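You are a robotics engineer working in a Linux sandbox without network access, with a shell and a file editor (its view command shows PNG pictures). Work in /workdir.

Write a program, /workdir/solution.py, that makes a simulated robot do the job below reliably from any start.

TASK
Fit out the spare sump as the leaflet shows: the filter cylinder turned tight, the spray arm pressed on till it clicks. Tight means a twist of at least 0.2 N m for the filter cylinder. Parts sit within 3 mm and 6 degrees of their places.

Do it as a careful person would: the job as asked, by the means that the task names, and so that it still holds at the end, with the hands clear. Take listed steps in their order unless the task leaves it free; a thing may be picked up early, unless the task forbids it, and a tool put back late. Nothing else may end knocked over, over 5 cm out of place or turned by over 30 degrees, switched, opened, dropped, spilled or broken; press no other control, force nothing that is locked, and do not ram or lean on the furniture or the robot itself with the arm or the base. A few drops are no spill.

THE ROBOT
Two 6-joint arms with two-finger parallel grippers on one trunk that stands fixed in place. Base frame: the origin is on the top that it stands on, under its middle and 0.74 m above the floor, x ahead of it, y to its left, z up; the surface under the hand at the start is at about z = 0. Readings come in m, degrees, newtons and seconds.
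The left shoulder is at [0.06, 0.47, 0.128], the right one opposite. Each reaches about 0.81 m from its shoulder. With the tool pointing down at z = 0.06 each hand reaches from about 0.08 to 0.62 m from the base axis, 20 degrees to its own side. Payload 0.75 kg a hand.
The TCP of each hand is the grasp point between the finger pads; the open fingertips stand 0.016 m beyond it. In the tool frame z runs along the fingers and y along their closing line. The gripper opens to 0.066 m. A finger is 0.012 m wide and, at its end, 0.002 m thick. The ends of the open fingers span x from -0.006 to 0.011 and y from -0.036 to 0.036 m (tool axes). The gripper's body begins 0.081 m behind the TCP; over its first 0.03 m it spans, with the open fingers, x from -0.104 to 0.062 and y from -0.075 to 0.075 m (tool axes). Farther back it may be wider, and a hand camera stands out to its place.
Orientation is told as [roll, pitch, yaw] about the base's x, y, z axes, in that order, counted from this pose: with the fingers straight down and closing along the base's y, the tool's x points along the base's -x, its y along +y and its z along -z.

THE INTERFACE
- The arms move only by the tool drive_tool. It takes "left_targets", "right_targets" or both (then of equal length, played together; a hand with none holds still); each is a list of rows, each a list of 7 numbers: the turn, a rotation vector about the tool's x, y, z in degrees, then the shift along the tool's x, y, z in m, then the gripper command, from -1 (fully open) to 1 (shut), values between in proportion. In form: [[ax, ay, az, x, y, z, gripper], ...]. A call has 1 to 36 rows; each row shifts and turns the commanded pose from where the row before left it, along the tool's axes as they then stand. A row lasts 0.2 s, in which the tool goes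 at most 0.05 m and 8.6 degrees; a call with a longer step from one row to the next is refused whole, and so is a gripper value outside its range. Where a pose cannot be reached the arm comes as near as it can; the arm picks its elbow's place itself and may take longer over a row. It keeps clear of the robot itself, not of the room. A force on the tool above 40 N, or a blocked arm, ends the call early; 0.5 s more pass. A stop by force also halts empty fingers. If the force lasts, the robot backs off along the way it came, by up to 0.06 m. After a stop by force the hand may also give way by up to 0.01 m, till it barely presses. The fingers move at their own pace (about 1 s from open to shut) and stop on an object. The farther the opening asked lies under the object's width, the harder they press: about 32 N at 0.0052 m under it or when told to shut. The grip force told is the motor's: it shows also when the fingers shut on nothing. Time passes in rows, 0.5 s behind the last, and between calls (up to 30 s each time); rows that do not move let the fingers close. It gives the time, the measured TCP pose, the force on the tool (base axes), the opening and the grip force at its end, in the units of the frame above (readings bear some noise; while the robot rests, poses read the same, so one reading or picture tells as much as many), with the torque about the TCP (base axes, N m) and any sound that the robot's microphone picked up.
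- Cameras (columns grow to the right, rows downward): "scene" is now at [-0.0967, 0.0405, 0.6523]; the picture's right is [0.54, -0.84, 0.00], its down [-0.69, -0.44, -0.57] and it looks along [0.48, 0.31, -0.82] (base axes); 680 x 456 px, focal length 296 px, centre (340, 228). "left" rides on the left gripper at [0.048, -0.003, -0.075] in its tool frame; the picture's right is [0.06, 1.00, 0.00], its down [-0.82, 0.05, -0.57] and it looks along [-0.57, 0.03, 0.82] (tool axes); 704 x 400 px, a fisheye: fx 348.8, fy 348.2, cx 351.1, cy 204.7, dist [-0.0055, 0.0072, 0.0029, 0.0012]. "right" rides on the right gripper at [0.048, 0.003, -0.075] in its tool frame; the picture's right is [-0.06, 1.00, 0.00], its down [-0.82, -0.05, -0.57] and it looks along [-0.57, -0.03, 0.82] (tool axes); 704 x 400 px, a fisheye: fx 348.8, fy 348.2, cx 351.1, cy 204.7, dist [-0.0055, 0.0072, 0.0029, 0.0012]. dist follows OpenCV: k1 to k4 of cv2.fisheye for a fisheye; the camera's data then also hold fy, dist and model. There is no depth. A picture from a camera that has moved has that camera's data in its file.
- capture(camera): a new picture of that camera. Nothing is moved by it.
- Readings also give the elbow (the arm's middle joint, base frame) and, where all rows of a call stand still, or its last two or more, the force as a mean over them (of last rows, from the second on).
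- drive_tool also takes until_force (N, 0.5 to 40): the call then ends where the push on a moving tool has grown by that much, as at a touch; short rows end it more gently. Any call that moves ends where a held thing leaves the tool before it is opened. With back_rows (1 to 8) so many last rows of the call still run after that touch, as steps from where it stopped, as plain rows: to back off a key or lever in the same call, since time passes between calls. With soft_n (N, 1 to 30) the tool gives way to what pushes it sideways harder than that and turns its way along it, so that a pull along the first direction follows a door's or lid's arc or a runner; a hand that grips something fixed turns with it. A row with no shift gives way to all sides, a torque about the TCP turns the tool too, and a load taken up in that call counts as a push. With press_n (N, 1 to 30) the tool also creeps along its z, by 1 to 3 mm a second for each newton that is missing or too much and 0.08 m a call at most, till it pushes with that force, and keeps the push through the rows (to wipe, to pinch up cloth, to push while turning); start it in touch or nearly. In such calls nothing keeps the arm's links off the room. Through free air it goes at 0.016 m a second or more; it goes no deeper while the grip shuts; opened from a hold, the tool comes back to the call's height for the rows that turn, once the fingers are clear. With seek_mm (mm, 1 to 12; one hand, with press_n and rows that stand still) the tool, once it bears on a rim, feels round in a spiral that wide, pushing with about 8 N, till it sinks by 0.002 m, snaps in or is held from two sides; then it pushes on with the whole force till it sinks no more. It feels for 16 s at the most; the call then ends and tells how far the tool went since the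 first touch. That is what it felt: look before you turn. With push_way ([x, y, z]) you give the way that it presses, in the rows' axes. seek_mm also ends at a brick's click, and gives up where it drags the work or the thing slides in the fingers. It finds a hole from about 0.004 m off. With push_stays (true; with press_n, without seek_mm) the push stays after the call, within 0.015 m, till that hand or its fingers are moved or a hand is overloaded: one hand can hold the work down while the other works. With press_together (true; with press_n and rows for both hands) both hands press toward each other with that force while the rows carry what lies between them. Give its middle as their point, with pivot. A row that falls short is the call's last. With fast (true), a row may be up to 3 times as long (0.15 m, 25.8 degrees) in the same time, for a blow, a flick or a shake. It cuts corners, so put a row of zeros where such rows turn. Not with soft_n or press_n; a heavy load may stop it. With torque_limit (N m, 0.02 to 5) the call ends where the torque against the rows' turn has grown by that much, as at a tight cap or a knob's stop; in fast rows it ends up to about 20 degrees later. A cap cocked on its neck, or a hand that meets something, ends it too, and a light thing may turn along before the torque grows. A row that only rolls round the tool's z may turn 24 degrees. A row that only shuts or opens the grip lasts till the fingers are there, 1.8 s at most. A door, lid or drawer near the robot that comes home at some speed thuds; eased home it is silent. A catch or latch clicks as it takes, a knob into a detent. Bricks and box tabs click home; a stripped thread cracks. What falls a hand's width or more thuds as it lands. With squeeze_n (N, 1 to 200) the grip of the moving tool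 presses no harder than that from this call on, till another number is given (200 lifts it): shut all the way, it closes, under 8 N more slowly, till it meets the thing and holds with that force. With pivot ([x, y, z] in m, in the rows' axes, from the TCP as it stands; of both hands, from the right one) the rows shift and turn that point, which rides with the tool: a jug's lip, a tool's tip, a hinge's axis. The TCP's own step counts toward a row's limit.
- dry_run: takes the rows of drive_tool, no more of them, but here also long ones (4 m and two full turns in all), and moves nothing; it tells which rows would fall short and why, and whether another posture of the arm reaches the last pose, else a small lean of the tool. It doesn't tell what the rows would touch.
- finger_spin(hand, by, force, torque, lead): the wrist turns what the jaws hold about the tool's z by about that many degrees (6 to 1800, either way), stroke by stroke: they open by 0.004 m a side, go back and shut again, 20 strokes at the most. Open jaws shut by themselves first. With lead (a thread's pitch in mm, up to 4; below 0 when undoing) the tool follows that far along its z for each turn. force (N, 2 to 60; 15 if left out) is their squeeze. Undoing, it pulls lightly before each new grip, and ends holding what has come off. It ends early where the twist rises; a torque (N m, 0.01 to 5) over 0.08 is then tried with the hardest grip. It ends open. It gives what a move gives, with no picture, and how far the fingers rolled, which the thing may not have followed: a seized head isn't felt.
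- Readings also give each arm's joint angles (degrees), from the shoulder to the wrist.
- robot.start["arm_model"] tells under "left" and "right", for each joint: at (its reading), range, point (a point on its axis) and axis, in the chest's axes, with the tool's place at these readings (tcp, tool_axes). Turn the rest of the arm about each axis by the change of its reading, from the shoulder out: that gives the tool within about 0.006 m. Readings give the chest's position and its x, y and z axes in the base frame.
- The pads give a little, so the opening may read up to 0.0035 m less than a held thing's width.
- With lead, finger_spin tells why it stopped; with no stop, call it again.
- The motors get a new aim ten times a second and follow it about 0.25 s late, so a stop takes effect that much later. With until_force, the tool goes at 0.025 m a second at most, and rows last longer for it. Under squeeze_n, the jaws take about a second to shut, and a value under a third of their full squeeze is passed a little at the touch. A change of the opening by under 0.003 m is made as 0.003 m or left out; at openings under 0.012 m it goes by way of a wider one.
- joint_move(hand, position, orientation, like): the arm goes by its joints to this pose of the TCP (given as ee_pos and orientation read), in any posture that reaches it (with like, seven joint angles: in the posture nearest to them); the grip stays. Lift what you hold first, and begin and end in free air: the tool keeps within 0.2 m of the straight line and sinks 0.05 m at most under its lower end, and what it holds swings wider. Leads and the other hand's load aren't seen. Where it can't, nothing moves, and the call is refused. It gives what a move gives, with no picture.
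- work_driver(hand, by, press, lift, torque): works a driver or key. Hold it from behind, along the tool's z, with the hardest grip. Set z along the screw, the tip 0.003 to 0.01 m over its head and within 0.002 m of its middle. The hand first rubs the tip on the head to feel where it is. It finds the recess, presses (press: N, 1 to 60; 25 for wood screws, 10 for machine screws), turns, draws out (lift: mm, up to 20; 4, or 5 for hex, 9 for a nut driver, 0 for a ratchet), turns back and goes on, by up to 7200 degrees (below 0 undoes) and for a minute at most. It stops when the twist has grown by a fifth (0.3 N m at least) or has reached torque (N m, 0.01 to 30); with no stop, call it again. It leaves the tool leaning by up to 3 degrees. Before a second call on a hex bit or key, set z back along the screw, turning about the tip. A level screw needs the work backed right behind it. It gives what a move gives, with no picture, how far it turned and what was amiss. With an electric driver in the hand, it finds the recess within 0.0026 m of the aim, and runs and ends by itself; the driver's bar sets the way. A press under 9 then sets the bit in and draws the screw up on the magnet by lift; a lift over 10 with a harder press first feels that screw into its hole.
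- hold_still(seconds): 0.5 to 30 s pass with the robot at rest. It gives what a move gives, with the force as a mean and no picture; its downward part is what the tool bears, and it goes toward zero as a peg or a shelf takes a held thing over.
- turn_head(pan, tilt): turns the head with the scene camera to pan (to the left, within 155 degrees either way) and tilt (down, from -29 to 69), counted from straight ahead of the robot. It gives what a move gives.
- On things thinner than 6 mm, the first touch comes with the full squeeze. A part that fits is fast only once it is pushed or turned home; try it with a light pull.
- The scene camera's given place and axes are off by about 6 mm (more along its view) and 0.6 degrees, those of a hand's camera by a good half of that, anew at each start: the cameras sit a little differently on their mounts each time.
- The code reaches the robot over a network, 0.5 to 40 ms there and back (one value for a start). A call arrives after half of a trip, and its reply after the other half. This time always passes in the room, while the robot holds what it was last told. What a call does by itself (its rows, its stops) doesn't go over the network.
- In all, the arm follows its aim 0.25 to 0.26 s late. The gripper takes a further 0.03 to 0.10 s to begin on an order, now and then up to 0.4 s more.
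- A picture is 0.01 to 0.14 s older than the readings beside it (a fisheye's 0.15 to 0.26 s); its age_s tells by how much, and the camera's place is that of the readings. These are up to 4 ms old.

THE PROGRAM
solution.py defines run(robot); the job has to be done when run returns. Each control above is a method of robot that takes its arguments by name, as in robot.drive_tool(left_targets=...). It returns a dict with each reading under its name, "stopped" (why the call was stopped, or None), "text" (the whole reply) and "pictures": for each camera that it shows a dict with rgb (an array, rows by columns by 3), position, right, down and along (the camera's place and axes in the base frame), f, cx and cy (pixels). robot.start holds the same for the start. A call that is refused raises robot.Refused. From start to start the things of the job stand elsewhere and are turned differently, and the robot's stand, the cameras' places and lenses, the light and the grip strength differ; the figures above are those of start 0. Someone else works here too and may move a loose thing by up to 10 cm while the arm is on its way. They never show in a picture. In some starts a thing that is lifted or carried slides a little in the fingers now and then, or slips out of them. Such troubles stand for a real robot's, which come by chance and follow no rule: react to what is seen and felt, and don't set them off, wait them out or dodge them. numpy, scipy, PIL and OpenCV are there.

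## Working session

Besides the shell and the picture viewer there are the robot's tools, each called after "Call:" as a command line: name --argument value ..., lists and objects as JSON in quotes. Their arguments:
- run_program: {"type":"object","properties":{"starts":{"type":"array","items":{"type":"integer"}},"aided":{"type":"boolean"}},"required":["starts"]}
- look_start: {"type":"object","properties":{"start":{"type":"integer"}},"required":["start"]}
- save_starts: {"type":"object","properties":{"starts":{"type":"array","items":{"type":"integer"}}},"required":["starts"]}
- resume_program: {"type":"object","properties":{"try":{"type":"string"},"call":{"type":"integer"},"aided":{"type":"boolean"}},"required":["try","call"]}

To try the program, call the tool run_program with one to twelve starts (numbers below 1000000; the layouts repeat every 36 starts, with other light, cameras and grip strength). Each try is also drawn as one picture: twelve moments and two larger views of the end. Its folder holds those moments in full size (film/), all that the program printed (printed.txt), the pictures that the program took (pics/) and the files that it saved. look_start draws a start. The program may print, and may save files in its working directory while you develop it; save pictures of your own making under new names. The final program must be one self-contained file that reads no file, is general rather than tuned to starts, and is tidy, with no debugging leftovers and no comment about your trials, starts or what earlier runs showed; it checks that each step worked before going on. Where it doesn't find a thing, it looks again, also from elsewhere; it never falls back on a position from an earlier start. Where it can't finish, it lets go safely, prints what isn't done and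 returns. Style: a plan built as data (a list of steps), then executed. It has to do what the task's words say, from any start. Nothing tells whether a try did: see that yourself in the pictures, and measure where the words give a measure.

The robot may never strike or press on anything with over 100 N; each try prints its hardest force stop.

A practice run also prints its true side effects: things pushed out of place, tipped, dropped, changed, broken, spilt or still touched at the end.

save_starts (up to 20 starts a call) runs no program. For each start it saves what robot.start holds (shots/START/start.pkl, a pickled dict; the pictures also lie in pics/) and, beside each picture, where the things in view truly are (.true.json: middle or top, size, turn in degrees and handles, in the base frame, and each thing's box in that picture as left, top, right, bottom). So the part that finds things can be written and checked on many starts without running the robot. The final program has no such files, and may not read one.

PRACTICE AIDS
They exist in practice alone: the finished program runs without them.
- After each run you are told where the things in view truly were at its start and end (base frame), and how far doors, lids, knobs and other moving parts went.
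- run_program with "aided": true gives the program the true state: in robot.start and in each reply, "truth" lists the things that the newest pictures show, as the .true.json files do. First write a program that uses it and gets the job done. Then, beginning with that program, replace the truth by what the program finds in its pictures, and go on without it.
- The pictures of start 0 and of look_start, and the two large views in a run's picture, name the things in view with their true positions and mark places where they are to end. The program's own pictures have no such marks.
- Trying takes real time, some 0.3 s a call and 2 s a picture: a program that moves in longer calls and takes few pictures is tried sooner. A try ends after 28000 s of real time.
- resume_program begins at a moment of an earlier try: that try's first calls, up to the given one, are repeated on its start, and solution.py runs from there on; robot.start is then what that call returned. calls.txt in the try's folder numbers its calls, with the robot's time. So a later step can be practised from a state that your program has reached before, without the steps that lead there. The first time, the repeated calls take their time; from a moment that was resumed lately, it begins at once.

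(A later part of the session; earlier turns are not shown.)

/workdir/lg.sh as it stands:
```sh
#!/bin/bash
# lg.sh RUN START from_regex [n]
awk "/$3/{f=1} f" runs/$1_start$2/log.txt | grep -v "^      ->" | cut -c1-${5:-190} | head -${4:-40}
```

Call:
run_program --starts '[30,32,14,10,16,17,12,35,28,8,33,26]' --aided true

```text
start 30: the program ran to its end; ended at 554 s after 364 calls; force stops 0; side effects: none; picture: runs/022_start30/film.png
truly, at the start (base frame, m): flat filter screen middle [0.367, 0.163, 0.011], turned -82.0 degrees; bearing ring middle [0.469, -0.166, 0.006], turned -162.0 degrees; strainer basket middle [0.608, -0.331, 0.028], turned 156.0 degrees; short spray arm middle [0.218, -0.223, 0.013], turned -37.0 degrees; filter cylinder middle [0.424, -0.337, 0.034], turned 119.0 degrees; chrome cover middle [0.305, 0.407, 0.011], turned 90.0 degrees; chrome cover middle [0.385, 0.41, 0.011], turned 90.0 degrees; thumb nut middle [0.26, -0.551, 0.124], turned -90.0 degrees; stem cap middle [0.24, 0.565, 0.008], turned 90.0 degrees; green handwheel middle [0.32, 0.322, 0.008], turned -56.0 degrees; scrap tray middle [0.26, -0.437, 0.013], turned -92.0 degrees; chrome cover middle [0.465, 0.407, 0.011], turned 90.0 degrees; blue handwheel middle [0.406, 0.322, 0.008], turned -90.0 degrees; pump housing middle [0.246, -0.605, 0.111], turned -90.0 degrees; red handwheel middle [0.492, 0.322, 0.008], turned -73.0 degrees; thumb nut middle [0.26, -0.659, 0.124], turned -90.0 degrees
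truly, at the end (base frame, m): flat filter screen middle [0.319, -0.065, 0.083], turned -89.0 degrees; strainer basket middle [0.32, -0.106, 0.083], turned -91.0 degrees; short spray arm middle [0.32, -0.025, 0.141], turned -90.0 degrees; filter cylinder middle [0.32, -0.105, 0.058], turned 104.0 degrees; thumb nut middle [0.26, -0.551, 0.124], turned -90.0 degrees; pump housing middle [0.246, -0.605, 0.111], turned -90.0 degrees; thumb nut middle [0.26, -0.659, 0.124], turned -90.0 degrees; new impeller middle [0.26, -0.605, 0.099], turned -90.0 degrees; stem cap middle [0.24, 0.565, 0.008], turned 90.0 degrees; scrap tray middle [0.26, -0.437, 0.013], turned -92.0 degrees; chrome cover middle [0.305, 0.407, 0.011], turned 90.0 degrees; leaflet middle [0.514, -0.605, 0.133], turned -90.0 degrees; chrome cover middle [0.385, 0.41, 0.011], turned 90.0 degrees; scaled impeller middle [0.245, -0.75, 0.012], turned -70.0 degrees; green handwheel middle [0.32, 0.322, 0.008], turned -56.0 degrees; chrome cover middle [0.465, 0.407, 0.011], turned 90.0 degrees
The sump is fitted out.

start 32: the program ran to its end; ended at 595 s after 402 calls; force stops 0; side effects: none; picture: runs/022_start32/film.png
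truly, at the start (base frame, m): flat filter screen middle [0.371, 0.136, 0.011], turned 79.0 degrees; bearing ring middle [0.449, -0.336, 0.006], turned 31.0 degrees; strainer basket middle [0.608, -0.337, 0.028], turned 151.0 degrees; short spray arm middle [0.247, -0.23, 0.013], turned 0.0 degrees; filter cylinder middle [0.337, -0.318, 0.034], turned 170.0 degrees; thumb nut middle [0.26, -0.551, 0.124], turned -90.0 degrees; chrome cover middle [0.385, 0.41, 0.011], turned 90.0 degrees; chrome cover middle [0.465, 0.407, 0.011], turned 90.0 degrees; scrap tray middle [0.26, -0.437, 0.013], turned -92.0 degrees; chrome cover middle [0.305, 0.407, 0.011], turned 90.0 degrees; pump housing middle [0.246, -0.605, 0.111], turned -90.0 degrees; blue handwheel middle [0.406, 0.322, 0.008], turned -90.0 degrees; green handwheel middle [0.32, 0.322, 0.008], turned -56.0 degrees; thumb nut middle [0.26, -0.659, 0.124], turned -90.0 degrees; red handwheel middle [0.492, 0.322, 0.008], turned -73.0 degrees; stem cap middle [0.24, 0.565, 0.008], turned 90.0 degrees
truly, at the end (base frame, m): flat filter screen middle [0.32, -0.064, 0.083], turned -91.0 degrees; strainer basket middle [0.319, -0.105, 0.084], turned -90.0 degrees; short spray arm middle [0.32, -0.025, 0.141], turned 90.0 degrees; filter cylinder middle [0.32, -0.105, 0.059], turned -139.0 degrees; thumb nut middle [0.26, -0.551, 0.124], turned -90.0 degrees; pump housing middle [0.246, -0.605, 0.111], turned -90.0 degrees; thumb nut middle [0.26, -0.659, 0.124], turned -90.0 degrees; new impeller middle [0.26, -0.605, 0.099], turned -90.0 degrees; stem cap middle [0.24, 0.565, 0.008], turned 90.0 degrees; scrap tray middle [0.26, -0.437, 0.013], turned -92.0 degrees; chrome cover middle [0.305, 0.407,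 0.011], turned 90.0 degrees; chrome cover middle [0.385, 0.41, 0.011], turned 90.0 degrees; leaflet middle [0.514, -0.605, 0.133], turned -90.0 degrees; scaled impeller middle [0.245, -0.75, 0.012], turned -70.0 degrees; green handwheel middle [0.32, 0.322, 0.008], turned -56.0 degrees; chrome cover middle [0.465, 0.407, 0.011], turned 90.0 degrees
The sump is fitted out.

start 14: the program ran to its end; ended at 516 s after 352 calls; force stops 0; side effects: none; picture: runs/022_start14/film.png
truly, at the start (base frame, m): flat filter screen middle [0.287, 0.153, 0.011], turned -22.0 degrees; bearing ring middle [0.622, -0.327, 0.006], turned 128.0 degrees; strainer basket middle [0.327, -0.318, 0.028], turned -48.0 degrees; short spray arm middle [0.197, -0.22, 0.013], turned 172.0 degrees; filter cylinder middle [0.423, -0.202, 0.034], turned 96.0 degrees; chrome cover middle [0.305, 0.407, 0.011], turned 90.0 degrees; chrome cover middle [0.385, 0.41, 0.011], turned 90.0 degrees; stem cap middle [0.24, 0.565, 0.008], turned 90.0 degrees; thumb nut middle [0.26, -0.551, 0.124], turned -90.0 degrees; green handwheel middle [0.32, 0.322, 0.008], turned -56.0 degrees; chrome cover middle [0.465, 0.407, 0.011], turned 90.0 degrees; blue handwheel middle [0.406, 0.322, 0.008], turned -90.0 degrees; scrap tray middle [0.26, -0.437, 0.013], turned -92.0 degrees; pump housing middle [0.246, -0.605, 0.111], turned -90.0 degrees; red handwheel middle [0.492, 0.322, 0.008], turned -73.0 degrees; thumb nut middle [0.26, -0.659, 0.124], turned -90.0 degrees
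truly, at the end (base frame, m): flat filter screen middle [0.32, -0.066, 0.083], turned -91.0 degrees; strainer basket middle [0.321, -0.105, 0.084], turned -90.0 degrees; short spray arm middle [0.32, -0.025, 0.141], turned -90.0 degrees; filter cylinder middle [0.32, -0.105, 0.059], turned 115.0 degrees; thumb nut middle [0.26, -0.551, 0.124], turned -90.0 degrees; pump housing middle [0.246, -0.605, 0.111], turned -90.0 degrees; thumb nut middle [0.26, -0.659, 0.124], turned -90.0 degrees; new impeller middle [0.26, -0.605, 0.099], turned -90.0 degrees; stem cap middle [0.24, 0.565, 0.008], turned 90.0 degrees; scrap tray middle [0.26, -0.437, 0.013], turned -92.0 degrees; chrome cover middle [0.305, 0.407, 0.011], turned 90.0 degrees; leaflet middle [0.514, -0.605, 0.133], turned -90.0 degrees; chrome cover middle [0.385, 0.41, 0.011], turned 90.0 degrees; scaled impeller middle [0.245, -0.75, 0.012], turned -70.0 degrees; green handwheel middle [0.32, 0.322, 0.008], turned -56.0 degrees; chrome cover middle [0.465, 0.407, 0.011], turned 90.0 degrees
The sump is fitted out.

start 10: the program ran to its end; ended at 429 s after 295 calls; force stops 0; side effects: none; picture: runs/022_start10/film.png
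truly, at the start (base frame, m): flat filter screen middle [0.338, 0.086, 0.011], turned -66.0 degrees; bearing ring middle [0.418, -0.361, 0.006], turned -20.0 degrees; strainer basket middle [0.325, -0.321, 0.028], turned -57.0 degrees; short spray arm middle [0.11, -0.2, 0.013], turned -30.0 degrees; filter cylinder middle [0.584, -0.359, 0.034], turned -16.0 degrees; thumb nut middle [0.26, -0.601, 0.124], turned -90.0 degrees; chrome cover middle [0.385, 0.36, 0.011], turned 90.0 degrees; chrome cover middle [0.465, 0.357, 0.011], turned 90.0 degrees; scrap tray middle [0.26, -0.487, 0.013], turned -92.0 degrees; chrome cover middle [0.305, 0.357, 0.011], turned 90.0 degrees; leaflet middle [0.618, 0.575, 0.133], turned -90.0 degrees; stem cap middle [0.24, 0.515, 0.008], turned 90.0 degrees; blue handwheel middle [0.406, 0.272, 0.008], turned -90.0 degrees; pump housing middle [0.247, -0.655, 0.111], turned -90.0 degrees; green handwheel middle [0.32, 0.272, 0.008], turned -56.0 degrees; red handwheel middle [0.492, 0.272, 0.008], turned -73.0 degrees
truly, at the end (base frame, m): flat filter screen middle [0.319, -0.114, 0.083], turned -90.0 degrees; strainer basket middle [0.319, -0.155, 0.084], turned 89.0 degrees; short spray arm middle [0.32, -0.075, 0.141], turned 92.0 degrees; filter cylinder middle [0.32, -0.155, 0.058], turned -9.0 degrees; thumb nut middle [0.26, -0.601, 0.124], turned -90.0 degrees; pump housing middle [0.247, -0.655, 0.111], turned -90.0 degrees; thumb nut middle [0.26, -0.709, 0.124], turned -90.0 degrees; stem cap middle [0.24, 0.515, 0.008], turned 90.0 degrees; scrap tray middle [0.26, -0.487, 0.013], turned -92.0 degrees; chrome cover middle [0.305, 0.357, 0.011], turned 90.0 degrees; leaflet middle [0.514, -0.655, 0.133],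 turned -90.0 degrees; chrome cover middle [0.385, 0.36, 0.011], turned 90.0 degrees; scaled impeller middle [0.245, -0.8, 0.012], turned -70.0 degrees; chrome cover middle [0.465, 0.357, 0.011], turned 90.0 degrees; green handwheel middle [0.32, 0.272, 0.008], turned -56.0 degrees; leaflet middle [0.618, 0.575, 0.133], turned -90.0 degrees
The sump is fitted out.

start 16: the program ran to its end; ended at 571 s after 396 calls; force stops 0; side effects: none; picture: runs/022_start16/film.png
truly, at the start (base frame, m): flat filter screen middle [0.397, 0.178, 0.011], turned 92.0 degrees; bearing ring middle [0.353, -0.3, 0.006], turned 3.0 degrees; strainer basket middle [0.471, -0.2, 0.028], turned 40.0 degrees; short spray arm middle [0.242, -0.216, 0.013], turned -9.0 degrees; filter cylinder middle [0.558, -0.34, 0.034], turned -76.0 degrees; chrome cover middle [0.385, 0.41, 0.011], turned 90.0 degrees; chrome cover middle [0.465, 0.407, 0.011], turned 90.0 degrees; chrome cover middle [0.305, 0.407, 0.011], turned 90.0 degrees; blue handwheel middle [0.406, 0.322, 0.008], turned -90.0 degrees; thumb nut middle [0.26, -0.551, 0.124], turned -90.0 degrees; green handwheel middle [0.32, 0.322, 0.008], turned -56.0 degrees; scrap tray middle [0.26, -0.437, 0.013], turned -92.0 degrees; red handwheel middle [0.492, 0.322, 0.008], turned -73.0 degrees; stem cap middle [0.24, 0.565, 0.008], turned 90.0 degrees; leaflet middle [0.619, 0.625, 0.133], turned -90.0 degrees; pump housing middle [0.246, -0.605, 0.111], turned -90.0 degrees
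truly, at the end (base frame, m): flat filter screen middle [0.32, -0.064, 0.083], turned -89.0 degrees; strainer basket middle [0.319, -0.105, 0.083], turned -90.0 degrees; short spray arm middle [0.32, -0.025, 0.141], turned 91.0 degrees; filter cylinder middle [0.32, -0.105, 0.058], turned -120.0 degrees; thumb nut middle [0.26, -0.551, 0.124], turned -90.0 degrees; pump housing middle [0.246, -0.605, 0.111], turned -90.0 degrees; thumb nut middle [0.26, -0.659, 0.124], turned -90.0 degrees; new impeller middle [0.26, -0.605, 0.099], turned -90.0 degrees; stem cap middle [0.24, 0.565, 0.008], turned 90.0 degrees; scrap tray middle [0.26, -0.437, 0.013], turned -92.0 degrees; chrome cover middle [0.305, 0.407, 0.011], turned 90.0 degrees; leaflet middle [0.514, -0.605, 0.133], turned -90.0 degrees; chrome cover middle [0.385, 0.41, 0.011], turned 90.0 degrees; scaled impeller middle [0.245, -0.75, 0.012], turned -70.0 degrees; green handwheel middle [0.32, 0.322, 0.008], turned -56.0 degrees; chrome cover middle [0.465, 0.407, 0.011], turned 90.0 degrees
Trouble as I try to set the strainer basket into the cylinder: the strainer basket isn't where it was.
The sump is fitted out.

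start 17: the program ran to its end; ended at 509 s after 347 calls; force stops 0; side effects: none; picture: runs/022_start17/film.png
truly, at the start (base frame, m): flat filter screen middle [0.365, 0.085, 0.011], turned -164.0 degrees; bearing ring middle [0.174, -0.341, 0.006], turned 91.0 degrees; strainer basket middle [0.447, -0.195, 0.028], turned -153.0 degrees; short spray arm middle [0.365, -0.276, 0.013], turned 1.0 degrees; filter cylinder middle [0.555, -0.325, 0.034], turned -108.0 degrees; thumb nut middle [0.26, -0.601, 0.124], turned -90.0 degrees; stem cap middle [0.24, 0.515, 0.008], turned 90.0 degrees; chrome cover middle [0.305, 0.357, 0.011], turned 90.0 degrees; pump housing middle [0.247, -0.655, 0.111], turned -90.0 degrees; chrome cover middle [0.385, 0.36, 0.011], turned 90.0 degrees; scrap tray middle [0.26, -0.487, 0.013], turned -92.0 degrees; thumb nut middle [0.26, -0.709, 0.124], turned -90.0 degrees; chrome cover middle [0.465, 0.357, 0.011], turned 90.0 degrees; green handwheel middle [0.32, 0.272, 0.008], turned -56.0 degrees; blue handwheel middle [0.406, 0.272, 0.008], turned -90.0 degrees; leaflet middle [0.618, 0.575, 0.133], turned -90.0 degrees
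truly, at the end (base frame, m): flat filter screen middle [0.32, -0.114, 0.083], turned -90.0 degrees; strainer basket middle [0.321, -0.155, 0.083], turned 90.0 degrees; short spray arm middle [0.32, -0.075, 0.141], turned -90.0 degrees; filter cylinder middle [0.32, -0.155, 0.058], turned 43.0 degrees; thumb nut middle [0.26, -0.601, 0.124], turned -90.0 degrees; pump housing middle [0.247, -0.655, 0.111], turned -90.0 degrees; thumb nut middle [0.26, -0.709, 0.124], turned -90.0 degrees; stem cap middle [0.24, 0.515, 0.008], turned 90.0 degrees; scrap tray middle [0.26, -0.487, 0.013], turned -92.0 degrees; chrome cover middle [0.305, 0.357, 0.011], turned 90.0 degrees; leaflet middle [0.514, -0.655, 0.133], turned -90.0 degrees; chrome cover middle [0.385, 0.36, 0.011], turned 90.0 degrees; chrome cover middle [0.465, 0.357, 0.011], turned 90.0 degrees; scaled impeller middle [0.245, -0.8, 0.012], turned -70.0 degrees; green handwheel middle [0.32, 0.272, 0.008], turned -56.0 degrees; leaflet middle [0.618, 0.575, 0.133], turned -90.0 degrees
The sump is fitted out.

start 12: the program ran to its end; ended at 307 s after 149 calls; force stops 0; side effects: none; picture: runs/022_start12/film.png
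truly, at the start (base frame, m): flat filter screen middle [0.355, 0.44, 0.011], turned 124.0 degrees; bearing ring middle [0.293, -0.001, 0.006], turned -13.0 degrees; strainer basket middle [0.381, -0.041, 0.028], turned -79.0 degrees; short spray arm middle [0.333, 0.072, 0.013], turned -179.0 degrees; filter cylinder middle [0.568, 0.004, 0.034], turned 12.0 degrees; thumb nut middle [0.26, -0.359, 0.124], turned -90.0 degrees; pump housing middle [0.246, -0.305, 0.111], turned -90.0 degrees; thumb nut middle [0.26, -0.251, 0.124], turned -90.0 degrees; scaled impeller middle [0.245, -0.45, 0.012], turned -70.0 degrees; leaflet middle [0.602, 0.359, 0.133], turned -90.0 degrees; leaflet middle [0.514, -0.305, 0.133], turned -90.0 degrees
truly, at the end (base frame, m): flat filter screen middle [0.32, 0.234, 0.083], turned -90.0 degrees; bearing ring middle [0.293, -0.001, 0.006], turned -13.0 degrees; strainer basket middle [0.381, -0.041, 0.028], turned -79.0 degrees; short spray arm middle [0.333, 0.072, 0.013], turned -179.0 degrees; filter cylinder middle [0.568, 0.004, 0.034], turned 12.0 degrees; thumb nut middle [0.26, -0.359, 0.124], turned -90.0 degrees; scaled impeller middle [0.245, -0.45, 0.012], turned -70.0 degrees; pump housing middle [0.246, -0.305, 0.111], turned -90.0 degrees; thumb nut middle [0.26, -0.251, 0.124], turned -90.0 degrees; leaflet middle [0.514, -0.305, 0.133], turned -90.0 degrees; leaflet middle [0.602, 0.359, 0.133], turned -90.0 degrees
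Trouble as I try to set the filter cylinder into the bore: the filter cylinder isn't where it was.
Trouble as I try to set the filter cylinder into the bore: the filter cylinder isn't where it was.
Trouble as I try to set the filter cylinder into the bore: the filter cylinder isn't where it was.
Trouble as I try to set the filter cylinder into the bore: the filter cylinder is nowhere to be seen.
Trouble as I try to set the filter cylinder into the bore: the filter cylinder is nowhere to be seen.
Trouble as I try to set the filter cylinder into the bore: the filter cylinder is nowhere to be seen.
Trouble as I try to set the filter cylinder into the bore: the filter cylinder is nowhere to be seen.
Not done: set the filter cylinder into the bore; turn the filter cylinder tight; set the strainer basket into the cylinder; put the bearing ring over the spindle; put the spray arm on the spindle; press the spray arm on till it clicks; take the hands clear.

start 35: the program ran to its end; ended at 554 s after 364 calls; force stops 0; side effects: none; picture: runs/022_start35/film.png
truly, at the start (base frame, m): flat filter screen middle [0.228, 0.144, 0.011], turned 103.0 degrees; bearing ring middle [0.23, -0.276, 0.006], turned 99.0 degrees; strainer basket middle [0.37, -0.335, 0.028], turned -25.0 degrees; short spray arm middle [0.319, -0.201, 0.013], turned 1.0 degrees; filter cylinder middle [0.123, -0.301, 0.034], turned 178.0 degrees; thumb nut middle [0.26, -0.551, 0.124], turned -90.0 degrees; pump housing middle [0.246, -0.605, 0.111], turned -90.0 degrees; new impeller middle [0.26, -0.605, 0.099], turned -90.0 degrees; thumb nut middle [0.26, -0.659, 0.124], turned -90.0 degrees; chrome cover middle [0.385, 0.41, 0.011], turned 90.0 degrees; chrome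 cover middle [0.465, 0.407, 0.011], turned 90.0 degrees; chrome cover middle [0.305, 0.407, 0.011], turned 90.0 degrees; leaflet middle [0.514, -0.605, 0.133], turned -90.0 degrees; scrap tray middle [0.26, -0.437, 0.013], turned -92.0 degrees; blue handwheel middle [0.406, 0.322, 0.008], turned -90.0 degrees; green handwheel middle [0.32, 0.322, 0.008], turned -56.0 degrees
truly, at the end (base frame, m): flat filter screen middle [0.319, -0.065, 0.083], turned -89.0 degrees; strainer basket middle [0.319, -0.105, 0.083], turned 89.0 degrees; short spray arm middle [0.32, -0.025, 0.141], turned -90.0 degrees; filter cylinder middle [0.32, -0.105, 0.058], turned -135.0 degrees; thumb nut middle [0.26, -0.551, 0.124], turned -90.0 degrees; pump housing middle [0.246, -0.605, 0.111], turned -90.0 degrees; thumb nut middle [0.26, -0.659, 0.124], turned -90.0 degrees; new impeller middle [0.26, -0.605, 0.099], turned -90.0 degrees; stem cap middle [0.24, 0.565, 0.008], turned 90.0 degrees; scrap tray middle [0.26, -0.437, 0.013], turned -92.0 degrees; chrome cover middle [0.305, 0.407, 0.011], turned 90.0 degrees; leaflet middle [0.514, -0.605, 0.133], turned -90.0 degrees; chrome cover middle [0.385, 0.41, 0.011], turned 90.0 degrees; scaled impeller middle [0.245, -0.75, 0.012], turned -70.0 degrees; green handwheel middle [0.32, 0.322, 0.008], turned -56.0 degrees; chrome cover middle [0.465, 0.407, 0.011], turned 90.0 degrees
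The sump is fitted out.

start 28: the program ran to its end; ended at 611 s after 411 calls; force stops 0; side effects: none; picture: runs/022_start28/film.png
truly, at the start (base frame, m): flat filter screen middle [0.35, 0.148, 0.011], turned 23.0 degrees; bearing ring middle [0.238, -0.336, 0.006], turned -64.0 degrees; strainer basket middle [0.36, -0.337, 0.028], turned -17.0 degrees; short spray arm middle [0.259, -0.199, 0.013], turned 162.0 degrees; filter cylinder middle [0.471, -0.306, 0.034], turned -82.0 degrees; thumb nut middle [0.26, -0.551, 0.124], turned -90.0 degrees; pump housing middle [0.246, -0.605, 0.111], turned -90.0 degrees; chrome cover middle [0.385, 0.41, 0.011], turned 90.0 degrees; chrome cover middle [0.465, 0.407, 0.011], turned 90.0 degrees; scrap tray middle [0.26, -0.437, 0.013], turned -92.0 degrees; chrome cover middle [0.305, 0.407, 0.011], turned 90.0 degrees; thumb nut middle [0.26, -0.659, 0.124], turned -90.0 degrees; blue handwheel middle [0.406, 0.322, 0.008], turned -90.0 degrees; green handwheel middle [0.32, 0.322, 0.008], turned -56.0 degrees; red handwheel middle [0.492, 0.322, 0.008], turned -73.0 degrees; stem cap middle [0.24, 0.565, 0.008], turned 90.0 degrees
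truly, at the end (base frame, m): flat filter screen middle [0.32, -0.065, 0.083], turned -91.0 degrees; strainer basket middle [0.321, -0.105, 0.084], turned 90.0 degrees; short spray arm middle [0.32, -0.025, 0.141], turned -89.0 degrees; filter cylinder middle [0.32, -0.105, 0.059], turned -16.0 degrees; thumb nut middle [0.26, -0.551, 0.124], turned -90.0 degrees; pump housing middle [0.246, -0.605, 0.111], turned -90.0 degrees; thumb nut middle [0.26, -0.659, 0.124], turned -90.0 degrees; new impeller middle [0.26, -0.605, 0.099], turned -90.0 degrees; stem cap middle [0.24, 0.565, 0.008], turned 90.0 degrees; scrap tray middle [0.26, -0.437, 0.013], turned -92.0 degrees; chrome cover middle [0.305, 0.407, 0.011], turned 90.0 degrees; leaflet middle [0.514, -0.605, 0.133], turned -90.0 degrees; chrome cover middle [0.385, 0.41, 0.011], turned 90.0 degrees; scaled impeller middle [0.245, -0.75, 0.012], turned -70.0 degrees; green handwheel middle [0.32, 0.322, 0.008], turned -56.0 degrees; chrome cover middle [0.465, 0.407, 0.011], turned 90.0 degrees
Trouble as I try to set the strainer basket into the cylinder: the strainer basket slipped out of the fingers.
Trouble as I try to put the spray arm on the spindle: the spray arm slipped out of the fingers.
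The sump is fitted out.

start 8: the program ran to its end; ended at 643 s after 439 calls; force stops 0; side effects: none; picture: runs/022_start8/film.png
truly, at the start (base frame, m): flat filter screen middle [0.169, 0.237, 0.011], turned 34.0 degrees; bearing ring middle [0.467, -0.236, 0.006], turned 26.0 degrees; strainer basket middle [0.207, -0.211, 0.028], turned -44.0 degrees; short spray arm middle [0.177, -0.083, 0.013], turned -3.0 degrees; filter cylinder middle [0.368, -0.175, 0.034], turned -168.0 degrees; chrome cover middle [0.305, 0.507, 0.011], turned 90.0 degrees; green handwheel middle [0.32, 0.422, 0.008], turned -56.0 degrees; chrome cover middle [0.385, 0.51, 0.011], turned 90.0 degrees; thumb nut middle [0.26, -0.451, 0.124], turned -90.0 degrees; blue handwheel middle [0.406, 0.422, 0.008], turned -90.0 degrees; scrap tray middle [0.26, -0.337, 0.013], turned -92.0 degrees; chrome cover middle [0.465, 0.507, 0.011], turned 90.0 degrees; red handwheel middle [0.492, 0.422, 0.008], turned -73.0 degrees; stem cap middle [0.24, 0.665, 0.008], turned 90.0 degrees; pump housing middle [0.246, -0.505, 0.111], turned -90.0 degrees; thumb nut middle [0.26, -0.559, 0.124], turned -90.0 degrees
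truly, at the end (base frame, m): flat filter screen middle [0.32, 0.036, 0.083], turned -91.0 degrees; strainer basket middle [0.321, -0.005, 0.084], turned 89.0 degrees; short spray arm middle [0.32, 0.075, 0.141], turned -91.0 degrees; filter cylinder middle [0.32, -0.005, 0.059], turned 153.0 degrees; thumb nut middle [0.26, -0.559, 0.124], turned -90.0 degrees; thumb nut middle [0.26, -0.451, 0.124], turned -90.0 degrees; pump housing middle [0.246, -0.505, 0.111], turned -90.0 degrees; new impeller middle [0.26, -0.505, 0.099], turned -90.0 degrees; chrome cover middle [0.305, 0.507, 0.011], turned 90.0 degrees; scaled impeller middle [0.245, -0.65, 0.012], turned -70.0 degrees; chrome cover middle [0.385, 0.51, 0.011], turned 90.0 degrees; stem cap middle [0.24, 0.665, 0.008], turned 90.0 degrees; green handwheel middle [0.32, 0.422, 0.008], turned -56.0 degrees; leaflet middle [0.514, -0.505, 0.133], turned -90.0 degrees; blue handwheel middle [0.406, 0.422, 0.008], turned -90.0 degrees; chrome cover middle [0.465, 0.507, 0.011], turned 90.0 degrees
The sump is fitted out.

start 33: the program ran to its end; ended at 648 s after 424 calls; force stops 0; side effects: none; picture: runs/022_start33/film.png
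truly, at the start (base frame, m): flat filter screen middle [0.297, 0.179, 0.011], turned 92.0 degrees; bearing ring middle [0.183, -0.191, 0.006], turned 92.0 degrees; strainer basket middle [0.454, -0.313, 0.028], turned 157.0 degrees; short spray arm middle [0.36, -0.223, 0.013], turned -1.0 degrees; filter cylinder middle [0.117, -0.179, 0.034], turned -93.0 degrees; thumb nut middle [0.26, -0.551, 0.124], turned -90.0 degrees; chrome cover middle [0.385, 0.41, 0.011], turned 90.0 degrees; pump housing middle [0.246, -0.605, 0.111], turned -90.0 degrees; chrome cover middle [0.465, 0.407, 0.011], turned 90.0 degrees; scrap tray middle [0.26, -0.437, 0.013], turned -92.0 degrees; chrome cover middle [0.305, 0.407, 0.011], turned 90.0 degrees; thumb nut middle [0.26, -0.659, 0.124], turned -90.0 degrees; blue handwheel middle [0.406, 0.322, 0.008], turned -90.0 degrees; green handwheel middle [0.32, 0.322, 0.008], turned -56.0 degrees; red handwheel middle [0.492, 0.322, 0.008], turned -73.0 degrees; stem cap middle [0.24, 0.565, 0.008], turned 90.0 degrees
truly, at the end (base frame, m): flat filter screen middle [0.321, -0.065, 0.083], turned -91.0 degrees; bearing ring middle [0.32, -0.025, 0.122], turned -27.0 degrees; strainer basket middle [0.32, -0.104, 0.086], turned -90.0 degrees; short spray arm middle [0.32, -0.025, 0.141], turned -90.0 degrees; filter cylinder middle [0.32, -0.105, 0.061], turned 81.0 degrees; thumb nut middle [0.26, -0.551, 0.124], turned -90.0 degrees; pump housing middle [0.246, -0.605, 0.111], turned -90.0 degrees; thumb nut middle [0.26, -0.659, 0.124], turned -90.0 degrees; new impeller middle [0.26, -0.605, 0.099], turned -90.0 degrees; stem cap middle [0.24, 0.565, 0.008], turned 90.0 degrees; scrap tray middle [0.26, -0.437,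 0.013], turned -92.0 degrees; chrome cover middle [0.305, 0.407, 0.011], turned 90.0 degrees; leaflet middle [0.514, -0.605, 0.133], turned -90.0 degrees; chrome cover middle [0.385, 0.41, 0.011], turned 90.0 degrees; scaled impeller middle [0.245, -0.75, 0.012], turned -70.0 degrees; green handwheel middle [0.32, 0.322, 0.008], turned -56.0 degrees
Trouble as I try to lay the flat filter screen into the sump: the flat filter screen isn't where it was.
Trouble as I try to lay the flat filter screen into the sump: the flat filter screen is never where it is expected.
The sump is fitted out.

start 26: the program ran to its end; ended at 433 s after 293 calls; force stops 0; side effects: none; picture: runs/022_start26/film.png
truly, at the start (base frame, m): flat filter screen middle [0.284, 0.446, 0.011], turned -150.0 degrees; bearing ring middle [0.442, 0.157, 0.006], turned 86.0 degrees; strainer basket middle [0.178, -0.003, 0.028], turned -110.0 degrees; short spray arm middle [0.368, 0.086, 0.013], turned 3.0 degrees; filter cylinder middle [0.382, -0.033, 0.034], turned -82.0 degrees; thumb nut middle [0.26, -0.359, 0.124], turned -90.0 degrees; pump housing middle [0.246, -0.305, 0.111], turned -90.0 degrees; new impeller middle [0.26, -0.305, 0.099], turned -90.0 degrees; thumb nut middle [0.26, -0.251, 0.124], turned -90.0 degrees; scaled impeller middle [0.245, -0.45, 0.012], turned -70.0 degrees; leaflet middle [0.514, -0.305, 0.133], turned -90.0 degrees; leaflet middle [0.619, 0.235, 0.133], turned -90.0 degrees
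truly, at the end (base frame, m): flat filter screen middle [0.32, 0.236, 0.083], turned -91.0 degrees; strainer basket middle [0.32, 0.194, 0.084], turned 90.0 degrees; short spray arm middle [0.32, 0.275, 0.141], turned -90.0 degrees; filter cylinder middle [0.32, 0.195, 0.059], turned -69.0 degrees; thumb nut middle [0.26, -0.359, 0.124], turned -90.0 degrees; scaled impeller middle [0.245, -0.45, 0.012], turned -70.0 degrees; pump housing middle [0.246, -0.305, 0.111], turned -90.0 degrees; green handwheel middle [0.32, 0.622, 0.008], turned -56.0 degrees; chrome cover middle [0.305, 0.707, 0.011], turned 90.0 degrees; thumb nut middle [0.26, -0.251, 0.124], turned -90.0 degrees; blue handwheel middle [0.406, 0.622, 0.008], turned -90.0 degrees; chrome cover middle [0.385, 0.71, 0.011], turned 90.0 degrees; red handwheel middle [0.492, 0.622, 0.008], turned -73.0 degrees; chrome cover middle [0.465, 0.707, 0.011], turned 90.0 degrees; leaflet middle [0.514, -0.305, 0.133], turned -90.0 degrees; stem cap middle [0.24, 0.865, 0.008], turned 90.0 degrees
Trouble as I try to set the strainer basket into the cylinder: the strainer basket isn't where it was.
The sump is fitted out.
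```

```bash
cd /workdir && ./lg.sh 022 33 "tighten" 75 170 | grep -v "^   #.*settle"
```

```text
== #218 94s tighten
== #218 94s fit filter cylinder
 STROKE [-135. -150. -165. -180.  165.  150.  135.  120.]
  #218 route right n43 to [ 315. -100.  133.] worst 0.0
    #220 drive 43 [ 317.2 -100.   136.4] z[0.4 0.4] yaw-44.3 F [-0.1  0.6  1.8] [-0.08 -0.03 -0.01]
     arrived [ 1.9  0.3  3.4  0.4 -0.4  0.1]
    d42 #222 sump 0.99 n87 [ 0.3  0.5  0.4  0.3  0.  -0. ] 
    #223 drive 3 [ 315.  -101.   109.1] z[0.1 0.1] yaw-44.2 F [0.2 1.  1.3] [-0.04  0.02  0.03]
    #224 drive 1 [315.6 -99.9 106.7] z[-0.2  0.5] yaw-44.5 F [-0.7  0.2  1.7] [-0.04 -0.01 -0.03]
    #225 drive 1 [ 315.8 -101.4  106.6] z[-0.1  0. ] yaw-44.6 F [ 1.5  1.4 -1.2] [0.07 0.   0.06]
    #226 drive 1 [ 314.3 -101.6  107.5] z[-0.2 -0.2] yaw-44.4 F [ 0.2 -0.2 -2.8] [ 0.07 -0.04  0.04]
    #227 drive 1 [315.3 -99.7 109. ] z[-0.1  0.5] yaw-44.3 F [ 0.3  0.2 -1.8] [-0.11  0.03 -0.06]
    #228 drive 1 [316.2 -99.5 109.3] z[0.2 0.8] yaw-44.8 F [ 2.2  5.4 -0.2] [-0.03  0.03  0.  ]
    #229 drive 1 [ 315.6 -101.6  108.4] z[-0.2 -0. ] yaw-44.4 F [-2.3 -3.7 -0.7] [ 0.04 -0.04 -0.06]
    #230 drive 1 [315.8 -99.8 108.2] z[0.2 0.3] yaw-44.1 F [1.6 3.4 0.2] [-0.06  0.04 -0.01]
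    #231 drive 4 [314.9 -99.8  94.5] z[0.2 0.6] yaw-44.2 F [-0.1  1.2  2.2] [-0.03 -0.01  0.  ]
    #232 drive 1 [ 315.2 -101.1   92.1] z[-0.1  0. ] yaw-44.6 F [-3.5 -3.  -0.5] [ 0.02 -0.01  0.02]
    #233 drive 1 [ 316.4 -100.4   92.4] z[0.1 0.4] yaw-44.7 F [-0.3 -0.3 -2.2] [-0.01 -0.01  0.01]
    #234 drive 1 [ 315.3 -100.4   93.3] z[-0.3  0.3] yaw-44.6 F [ 0.9  0.9 -2. ] [ 0.02 -0.05 -0.07]
    #235 drive 3 [ 315.2 -100.3   93.6] z[-0.2  0.4] yaw-44.3 F [0.3 1.6 0.6] [-0.02  0.08  0.05]
   #235 open 0.0 0.0578 F [0.3 1.6 0.6] [-0.02  0.08  0.05] [ 315.2 -100.3   93.6] z[-0.2  0.4] yaw-44.3
    #236 drive 35 [ 316.3 -100.    96.5] z[0.  0.3] yaw-148.9 F [ 0.5 -0.3 -2. ] [ 0.01 -0.07  0.06]
    #236 drive 0 [ 316.3 -100.    96.5] z[0.  0.3] yaw-148.9 F [ 0.5 -0.3 -2. ] [ 0.01 -0.07  0.06]
    #237 drive 3 [316.2 -99.3  96.8] z[-0.1  0.6] yaw-149.3 F [0.6 2.2 0.3] [-0.05  0.03  0.02]
   #237 open 0.066 0.0659 F [0.6 2.2 0.3] [-0.05  0.03  0.02] [316.2 -99.3  96.8] z[-0.1  0.6] yaw-149.3
    #238 drive 19 [317.1 -98.5  95.8] z[0.3 0.9] yaw-45.1 F [3.2 2.9 0.5] [-0.04  0.02 -0.06]
    #239 drive 1 [ 315.9 -100.6   91. ] z[-0.1  0.2] yaw-44.5 F [1.1 0.6 8.8] [-0.07  0.19 -0.1 ]
    #240 drive 3 [ 315.7 -101.    91. ] z[-0. -0.] yaw-44.1 F [-1.3 -1.2 10.6] [ 0.17 -0.4  -0.17]
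   #240 open 0.0 0.0561 F [-1.3 -1.2 10.6] [ 0.17 -0.4  -0.17] [ 315.7 -101.    91. ] z[-0. -0.] yaw-44.1
  #241 stopped in row 4 (right hand): the torque grew by the amount asked; the commanded pose is now the measured one []
    #241 drive 35 [ 315.6 -100.9   91.1] z[ 0.1 -0. ] yaw-47.6 F [-1.6 -1.9 -2.9] [ 0.18 -0.32 -0.14]
    #242 drive 1 [ 315.6 -100.9   91.1] z[ 0.1 -0.1] yaw-48.2 F [-0.2 -1.5 -2. ] [0.19 0.11 0.18]
    #243 drive 1 [ 315.6 -100.9   91.1] z[ 0.1 -0.1] yaw-48.7 F [1.5 0.3 0.8] [-0.1   0.03  0.29]
    #244 drive 1 [ 315.6 -100.9   91.1] z[ 0.1 -0. ] yaw-49.8 F [1.5 0.1 0.2] [-0.12  0.17  0.49]
    #245 drive 1 [ 315.7 -100.9   91.1] z[ 0.1 -0.1] yaw-51.3 F [ 0.6 -0.8  1.5] [-0.13  0.23  0.72]
    #246 drive 1 [ 315.7 -100.9   91.1] z[ 0.1 -0.1] yaw-51.3 F [-2.4 -1.6 -2.6] [ 0.24 -0.35  0.17]
    #247 drive 3 [ 314.9 -101.4   91.4] z[-0.1 -0.2] yaw-51.3 F [-2.5 -1.9 -1.1] [-0.01 -0.04  0.  ]
   #247 open 0.066 0.0659 F [-2.5 -1.9 -1.1] [-0.01 -0.04  0.  ] [ 314.9 -101.4   91.4] z[-0.1 -0.2] yaw-51.3
    #248 drive 8 [ 314.7 -102.2  146.9] z[-0.1 -0.5] yaw-51.4 F [ 0.5 -0.2 -3. ] [ 0.08 -0.03  0.04]
    d43 #250 sump 1.00 n103 [ 0.2  0.5  0.5  0.2 -0.  -0. ] 
    d44 #250 cylinder 0.94 n166 [-0.   0.2  2.2  0.1  0.  -0. ]  T([0.32, -0.105, 0.061], 81.0, 0)
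  INSPECT filter cylinder [39.8 -0.1 26.2] z[0.1 0. ] yaw15.0
  #250 route right n5 to [ 327. -140.  171.] worst 0.0
    #251 drive 5 [ 327.9 -139.6  172.9] z[0.2 0.5] yaw-74.7 F [3.4 4.4 0.3] [ 0.04 -0.05  0.04]
     arrived [ 1.4  0.1  1.9  0.5 -0.2  0. ]
    d45 #253 sump 1.00 n92 [ 0.1  0.5  0.5  0.3 -0.1  0. ] 
    d46 #253 cylinder 0.96 n156 [ 0.  -0.1  2.5  0.2 -0.  -0. ]  T([0.32, -0.105, 0.061], 81.0, 0)
  INSPECT filter cylinder [40.1  0.  26.5] z[ 0.2 -0. ] yaw15.0
  #253 route right n20 to [ 276. -105.  171.] worst 0.0
    #254 drive 20 [ 275.  -106.1  173.3] z[ 0.2 -0.2] yaw-174.8 F [-0.2  0.5 -0.5] [-0.04  0.    0.06]
     arrived [-1.1 -1.2  2.3 -0.2 -0.2 -0.1]
    d47 #256 sump 0.99 n77 [-0.1 -0.1  0.4 -0.  -0.   0. ] 
    d48 #256 cylinder 0.94 n153 [ 0.6 -0.2  1.4 -0.3 -0.7  0. ]  T([0.32, -0.105, 0.061], 81.0, 0)
  INSPECT filter cylinder [40.2  0.7 25.4] z[-0.3 -0.7] yaw15.0
== #256 97s fit strainer basket
 #256 HOLD strainer basket right direct=True w0.0106 z0.051 yaw160 tilt-0 cost0.0 at [ 447.4 -304.1    0. ] z[0. 0.] yaw-20.0
  #256 route right n35 to [ 445. -303.  159.] worst 0.0
     arrived [-1.3  2.6 -0.6  1.   0.3 -0.2]
    d49 #259 r basket 0.97 n115 [-0.1 -1.3  1.5 -0.  -0.1 -3. ]  T([0.454, -0.313, 0.028], 157.0, 0)
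== #259 99s take strainer basket
    d50 #262 r basket 0.97 n113 [ 0.3 -0.6  0.9 -0.1 -0.  -0.1]  T([0.454, -0.313, 0.028], 157.0, 0)
    d51 #265 r basket 0.98 n102 [-0.2 -0.4  0.7 -0.1 -0.   0.4]  T([0.454, -0.313, 0.028], 157.0, 0)
   #270 open 0.0 0.0107 F [ 1.7 -0.2  5. ] [-0.13  0.01 -0.02] [ 449.  -306.4   58.5] z[ 0.1 -0.1] yaw-22.3
    d52 #272 r basket 0.97 n66 [-0.7 -0.3  0.1 -0.2 -0.3 -0. ]  T([0.455, -0.312, 0.028], 157.0, 0)
== #273 100s set_in
  #273 route right n58 to [ 316. -105.  175.] worst 0.1
     arrived [ 1.3 -0.9  1.2 -0.4 -1.  -0.1]
    d53 #277 r basket 0.86 n60 [-0.1  0.8 -0.3  0.8  0.  -0. ]  T([0.322, -0.107, 0.145], -90.0, 1)
    load slide [ 0.8 -0.1  0.3  0.   0.8  0. ] gap 0.0107
    d54 #277 sump 1.00 n38 [-0.1 -0.2  0.2 -0.   0.   0. ] 
```

```bash
cd /workdir && ./lg.sh 022 12 "fit filter cyl" 40 230; grep -n -B8 -A3 "^!! Trouble" runs/022_start28/log.txt | grep -v "\->" | cut -c1-200
```

```text
== #74 26s fit filter cylinder
 #74 HOLD filter cylinder left direct=False w0.056 z0.059 yaw-45 tilt38 cost3.8 at [576.    8.7   0. ] z[0. 0.] yaw0.0
  #74 route left n20 to [531.  54. 146.] worst 0.0
     arrived [ 1.9 -2.5  1.3  0.3 -0.  -0.3]
    d15 #77 cylinder 0.98 n133 [ 1.3 -1.8 -1.9 -0.3 -0.2 -1.1]  T([0.568, 0.004, 0.034], 12.0, 0)
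== #77 26s take filter cylinder
    d16 #80 cylinder 0.68 n92 [ 1.5 -1.1 -2.4  0.1  0.1 -3.2]  T([0.568, 0.004, 0.034], 12.0, 0)
    d17 #83 cylinder 0.32 n43 [-0.3  0.2 -0.3  0.   0.  -6.9]  T([0.568, 0.004, 0.034], 12.0, 0)
!! Trouble as I try to set the filter cylinder into the bore: the filter cylinder isn't where it was.
== #83 27s recover
   #84 open 0.066 0.066 F [-5.2  4.3 -0.4] [ 0.02  0.05 -0.01] [558.6  19.5  85.7] z[ 24.6 -25.1] yaw134.7
== #85 27s fit filter cylinder
  #85 route left n32 to [260. 540. 300.] worst 0.0
     arrived [-5.4  2.3  0.6 -1.4 -1.7  0.2]
 #89 SURVEY [('leaf', 420, -307, 0), ('leaf', 507, 367, 0), ('sump', 319, 236, -89), ('scre', 319, 236, -89), ('arm', 333, 73, 1), ('cyli', 572, 7, 0), ('bask', 380, -39, -80), ('ring', 291, 0, 0)]
 #89 HOLD filter cylinder left direct=False w0.056 z0.059 yaw-45 tilt38 cost3.8 at [572.    7.1   0. ] z[0. 0.] yaw0.0
  #89 route left n27 to [527.  52. 146.] worst 0.0
     arrived [-3.9  2.1 -9.5  1.3  0.8  0.1]
    d18 #92 cylinder 0.54 n73 [-0.2 -1.1 -0.9  0.   0.   5.4]  T([0.568, 0.004, 0.034], 12.0, 0)
== #92 35s take filter cylinder
    d19 #95 cylinder 0.17 n23 [ 0.  -0.3 -0.2  0.  -0.  -4.3]  T([0.568, 0.004, 0.034], 12.0, 0)
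!! Trouble as I try to set the filter cylinder into the bore: the filter cylinder isn't where it was.
== #95 35s recover
   #96 open 0.066 0.066 F [-4.3  4.3  0.1] [0.04 0.07 0.04] [550.7  32.3 107. ] z[ 24.7 -24.9] yaw134.7
== #97 35s fit filter cylinder
  #97 route left n28 to [260. 540. 300.] worst 0.1
     arrived [-5.9  0.5 -3.  -1.8 -1.5  0.3]
 #101 SURVEY [('leaf', 420, -304, 0), ('leaf', 507, 367, 0), ('sump', 319, 237, -89), ('scre', 319, 237, -89), ('arm', 333, 76, 1), ('cyli', 572, 7, 0), ('bask', 380, -39, -80), ('ring', 291, 0, 0)]
 #101 HOLD filter cylinder left direct=False w0.056 z0.059 yaw-45 tilt38 cost3.8 at [572.    7.1   0. ] z[0. 0.] yaw0.0
  #101 route left n27 to [527.  52. 146.] worst 0.0
     arrived [-5.8  1.8 -9.9  1.3  1.2 -0.1]
    d20 #104 cylinder 0.58 n78 [-0.1 -0.8 -0.8 -0.1  0.  -4.9]  T([0.568, 0.004, 0.034], 12.0, 0)
== #104 43s take filter cylinder
    d21 #107 cylinder 0.49 n67 [ -0.3  -0.5   0.   -0.   -0.1 -23.2]  T([0.568, 0.004, 0.034], 12.0, 0)
    d22 #110 cylinder 0.32 n43 [-1.1  0.1  0.3 -0.1 -0.1 -8.7]  T([0.568, 0.004, 0.034], 12.0, 0)
!! Trouble as I try to set the filter cylinder into the bore: the filter cylinder isn't where it was.
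== #110 44s recover
   #111 open 0.066 0.066 F [-5.5  4.4 -0.1] [ 0.04  0.09 -0.05] [558.7  22.1  87.1] z[ 25.1 -24.9] yaw135.1
== #112 44s fit filter cylinder
  #112 route left n32 to [260. 540. 300.] worst 0.0
180-   #204 settle(0) [ 0.2  0.4 -0.7  0.2 -0.  -0.2]
181-   #206 settle(0) [-0.9 -0.3  1.7 -0.2  0.2 -0.1]
182-   #207 open 0.0 0.0107 F [ 0.  -0.4  5.2] [-0.05  0.04 -0.04] [ 357.8 -330.2   59.9] z[ 0.1 -0.2] yaw-16.7
183-    d36 #209 r basket 0.96 n69 [-0.2 -0.3 -0.2  0.1  0.1  0.4]  T([0.36, -0.337, 0.028], -17.0, 0)
185-== #210 62s set_in
186-  #210 route right n59 to [ 318. -103.  177.] worst 0.1
187-  #211 stopped in row 7 (right hand): the held thing left the tool; the commanded pose is now the measured one ['heard: thud']
188:!! Trouble as I try to set the strainer basket into the cylinder: the strainer basket slipped out of the fingers.
189-== #211 63s recover
190-== #211 63s fit strainer basket
191-  #211 route right n33 to [ 260. -540.  300.] worst 0.0
--
280-   #328 settle(2) [-0.3  0.1 -0.5 -0.3  0.2 -0. ]
281-   #330 settle(0) [ 0.3  0.3  0.4  0.3 -0.3  0.2]
282-   #331 open 0.0 0.0483 F [ 0.5 -0.7  6.9] [-0.01  0.33 -0.01] [ 258.3 -196.7   31.9] z[0.5 6.8] yaw87.6
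283-    d62 #333 pray arm 0.91 n84 [ 0.1  0.6 -0.1 -0.1  0.1  0.1]  T([0.259, -0.198, 0.013], 162.0, 0)
285-== #334 82s set_in
286-  #334 route right n60 to [314. -20. 203.] worst 0.0
287-  #335 stopped in row 7 (right hand): the held thing left the tool; the commanded pose is now the measured one ['heard: thud']
288:!! Trouble as I try to put the spray arm on the spindle: the spray arm slipped out of the fingers.
289-== #335 83s recover
290-== #335 83s fit spray arm
291-  #335 route right n27 to [ 260. -540.  300.] worst 0.0
```

```bash
cd /workdir && grep -n "cylinder" runs/022_start33/log.txt | cut -c1-170 | sed -n 1,60p | tail -22; grep -n "lower" runs/022_start33/log.txt | cut -c1-200 | sed -n 1,14p; ls runs/022_start33 | grep -v "^d[0-9]"; sed -n 234,246p runs/022_start33/calls.txt | cut -c1-250
```

```text
125:== #144 78s fit filter cylinder
126: #144 HOLD filter cylinder right direct=True w0.056 z0.059 yaw-15 tilt-0 cost0.0 at [ 114.5 -176.8    0. ] z[0. 0.] yaw0.0
129:    d28 #147 cylinder 0.97 n173 [ 0.3  0.4 -0.2 -0.3 -0.1  1.5]  T([0.117, -0.179, 0.034], -93.0, 0)
131:== #147 90s take filter cylinder
132:    d29 #150 cylinder 0.96 n171 [ 0.5 -0.4 -1.1 -0.4 -0.1  0.4]  T([0.117, -0.179, 0.034], -93.0, 0)
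134:    d30 #153 cylinder 0.93 n166 [ 0.4 -0.1 -0.9 -0.2 -0.2 -1.9]  T([0.117, -0.179, 0.034], -93.0, 0)
139:    d31 #159 cylinder 0.87 n136 [-0.1 -0.3  0.1 -0.   0.  -1.8]  T([0.116, -0.18, 0.034], -93.0, 0)
144:    d32 #163 cylinder 0.96 n149 [-0.1  0.3  0.6 -0.1  0.1  0. ]  T([0.321, -0.104, 0.138], -167.0, 0)
148:    d34 #166 cylinder 0.95 n147 [-0.1  0.1  0.4 -0.1  0.   0. ]  T([0.321, -0.104, 0.122], -168.0, 1)
154:    d36 #180 cylinder 0.96 n149 [ 0.  -0.1  0.3 -0.3 -0.   0. ]  T([0.318, -0.107, 0.112], -167.0, 1)
160:    d38 #189 cylinder 0.96 n149 [-0.  -0.1  0.2 -0.3  0.  -0. ]  T([0.321, -0.106, 0.118], -167.0, 0)
170:    d41 #218 cylinder 0.95 n171 [-0.3 -0.3  2.2 -0.2  0.1  0. ]  T([0.32, -0.105, 0.061], -167.0, 0)
171:  INSPECT filter cylinder [40.3 -0.3 26.2] z[-0.2  0.1] yaw15.0
173:== #218 94s fit filter cylinder
217:    d44 #250 cylinder 0.94 n166 [-0.   0.2  2.2  0.1  0.  -0. ]  T([0.32, -0.105, 0.061], 81.0, 0)
218:  INSPECT filter cylinder [39.8 -0.1 26.2] z[0.1 0. ] yaw15.0
224:    d46 #253 cylinder 0.96 n156 [ 0.  -0.1  2.5  0.2 -0.  -0. ]  T([0.32, -0.105, 0.061], 81.0, 0)
225:  INSPECT filter cylinder [40.1  0.  26.5] z[ 0.2 -0. ] yaw15.0
231:    d48 #256 cylinder 0.94 n153 [ 0.6 -0.2  1.4 -0.3 -0.7  0. ]  T([0.32, -0.105, 0.061], 81.0, 0)
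232:  INSPECT filter cylinder [40.2  0.7 25.4] z[-0.3 -0.7] yaw15.0
53:   #55 lower 37>6 True 31:-0 28:1 25:2 22:1 20:8 F [1.  0.8 8. ] off [ 0.3 -0.6] foot -1.0  T([0.145, 0.121, 0.011], 92.0, 0)
107:   #117 lower 167>106 False 116:1 110:1 106:1 106:-1 106:-1 F [-0.6 -7.1 -0.7] off [ 1.4 -0.7] foot 88.1  T([0.322, -0.065, 0.097], -86.0, 2)
113:   #124 lower 102>93 True 102:2 99:2 97:2 97:7 F [ 0.8 -3.1  7.3] off [-0.4  0.1] foot 79.2  T([0.322, -0.064, 0.089], -86.0, 2)
119:   #139 lower 102>92 True 96:3 95:2 93:3 93:5 92:7 F [ 2.3 -4.   7.2] off [0.2 0. ] foot 75.2  T([0.321, -0.064, 0.084], -87.0, 1)
153:   #177 lower 145>136 True 143:2 140:4 140:9 F [-0.3  1.1  8.7] off [-0.1  0.1] foot 74.8  T([0.32, -0.105, 0.109], -168.0, 0)
159:   #186 lower 147>136 True 145:-0 143:0 141:1 140:5 140:8 F [-1.  -1.1  8. ] off [-1.3  0.4] foot 74.9  T([0.319, -0.104, 0.109], -167.0, 0)
165:   #201 lower 146>135 False 144:1 141:1 137:1 137:1 135:1 F [0.9 0.3 0.8] off [0. 0.] foot 70.6  T([0.321, -0.105, 0.104], -167.0, 0)
166:   #213 lower 135>81 True 104:0 99:2 95:0 92:3 92:12 F [ 1.4  1.4 11.8] off [-1.  -0.2] foot 26.9  T([0.32, -0.105, 0.061], -167.0, 0)
261:   #286 lower 157>146 False 154:1 149:1 148:1 146:1 144:2 F [1.1 2.3 1.6] off [0.1 0.2] foot 86.6  T([0.32, -0.106, 0.115], -90.0, 1)
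262:   #295 lower 144>105 True 128:2 124:1 120:2 116:2 116:10 F [1.  0.7 9.8] off [-0.1  0.5] foot 57.7  T([0.319, -0.105, 0.086], -90.0, 1)
308:   #336 lower 169>158 False 166:1 163:0 161:-1 159:-1 157:1 F [4.1 6.8 0.8] off [1.2 0.2] foot 140.2  T([0.32, -0.026, 0.146], -28.0, 1)
309:   #343 lower 157>125 True 147:2 143:1 138:2 134:1 133:7 F [0.7 0.5 6.7] off [1.1 0. ] foot 116.8  T([0.32, -0.025, 0.122], -27.0, 1)
343:   #386 lower 169>159 False 167:-0 166:2 163:1 161:-1 158:0 F [-0.8 -0.8  0.2] off [-0.6 -0.6] foot 140.5  T([0.319, -0.026, 0.155], -90.0, 1)
344:   #391 lower 158>138 True 156:1 151:0 146:1 146:4 146:10 F [ 1.5  2.  10.1] off [0.  0.2] foot 128.1  T([0.32, -0.025, 0.142], -90.0, 0)
calls.txt
film
film.png
fits.pkl
log.txt
pics
printed.txt
scene1.pkl
scene2.pkl
solution.py
234 383.7 s drive_tool
235 385.0 s drive_tool
236 392.5 s drive_tool
237 393.9 s drive_tool
238 398.2 s drive_tool
239 398.9 s drive_tool
240 400.4 s drive_tool
241 401.6 s drive_tool
242 402.3 s drive_tool
243 403.0 s drive_tool
244 403.7 s drive_tool
245 404.4 s drive_tool
246 405.1 s drive_tool
```

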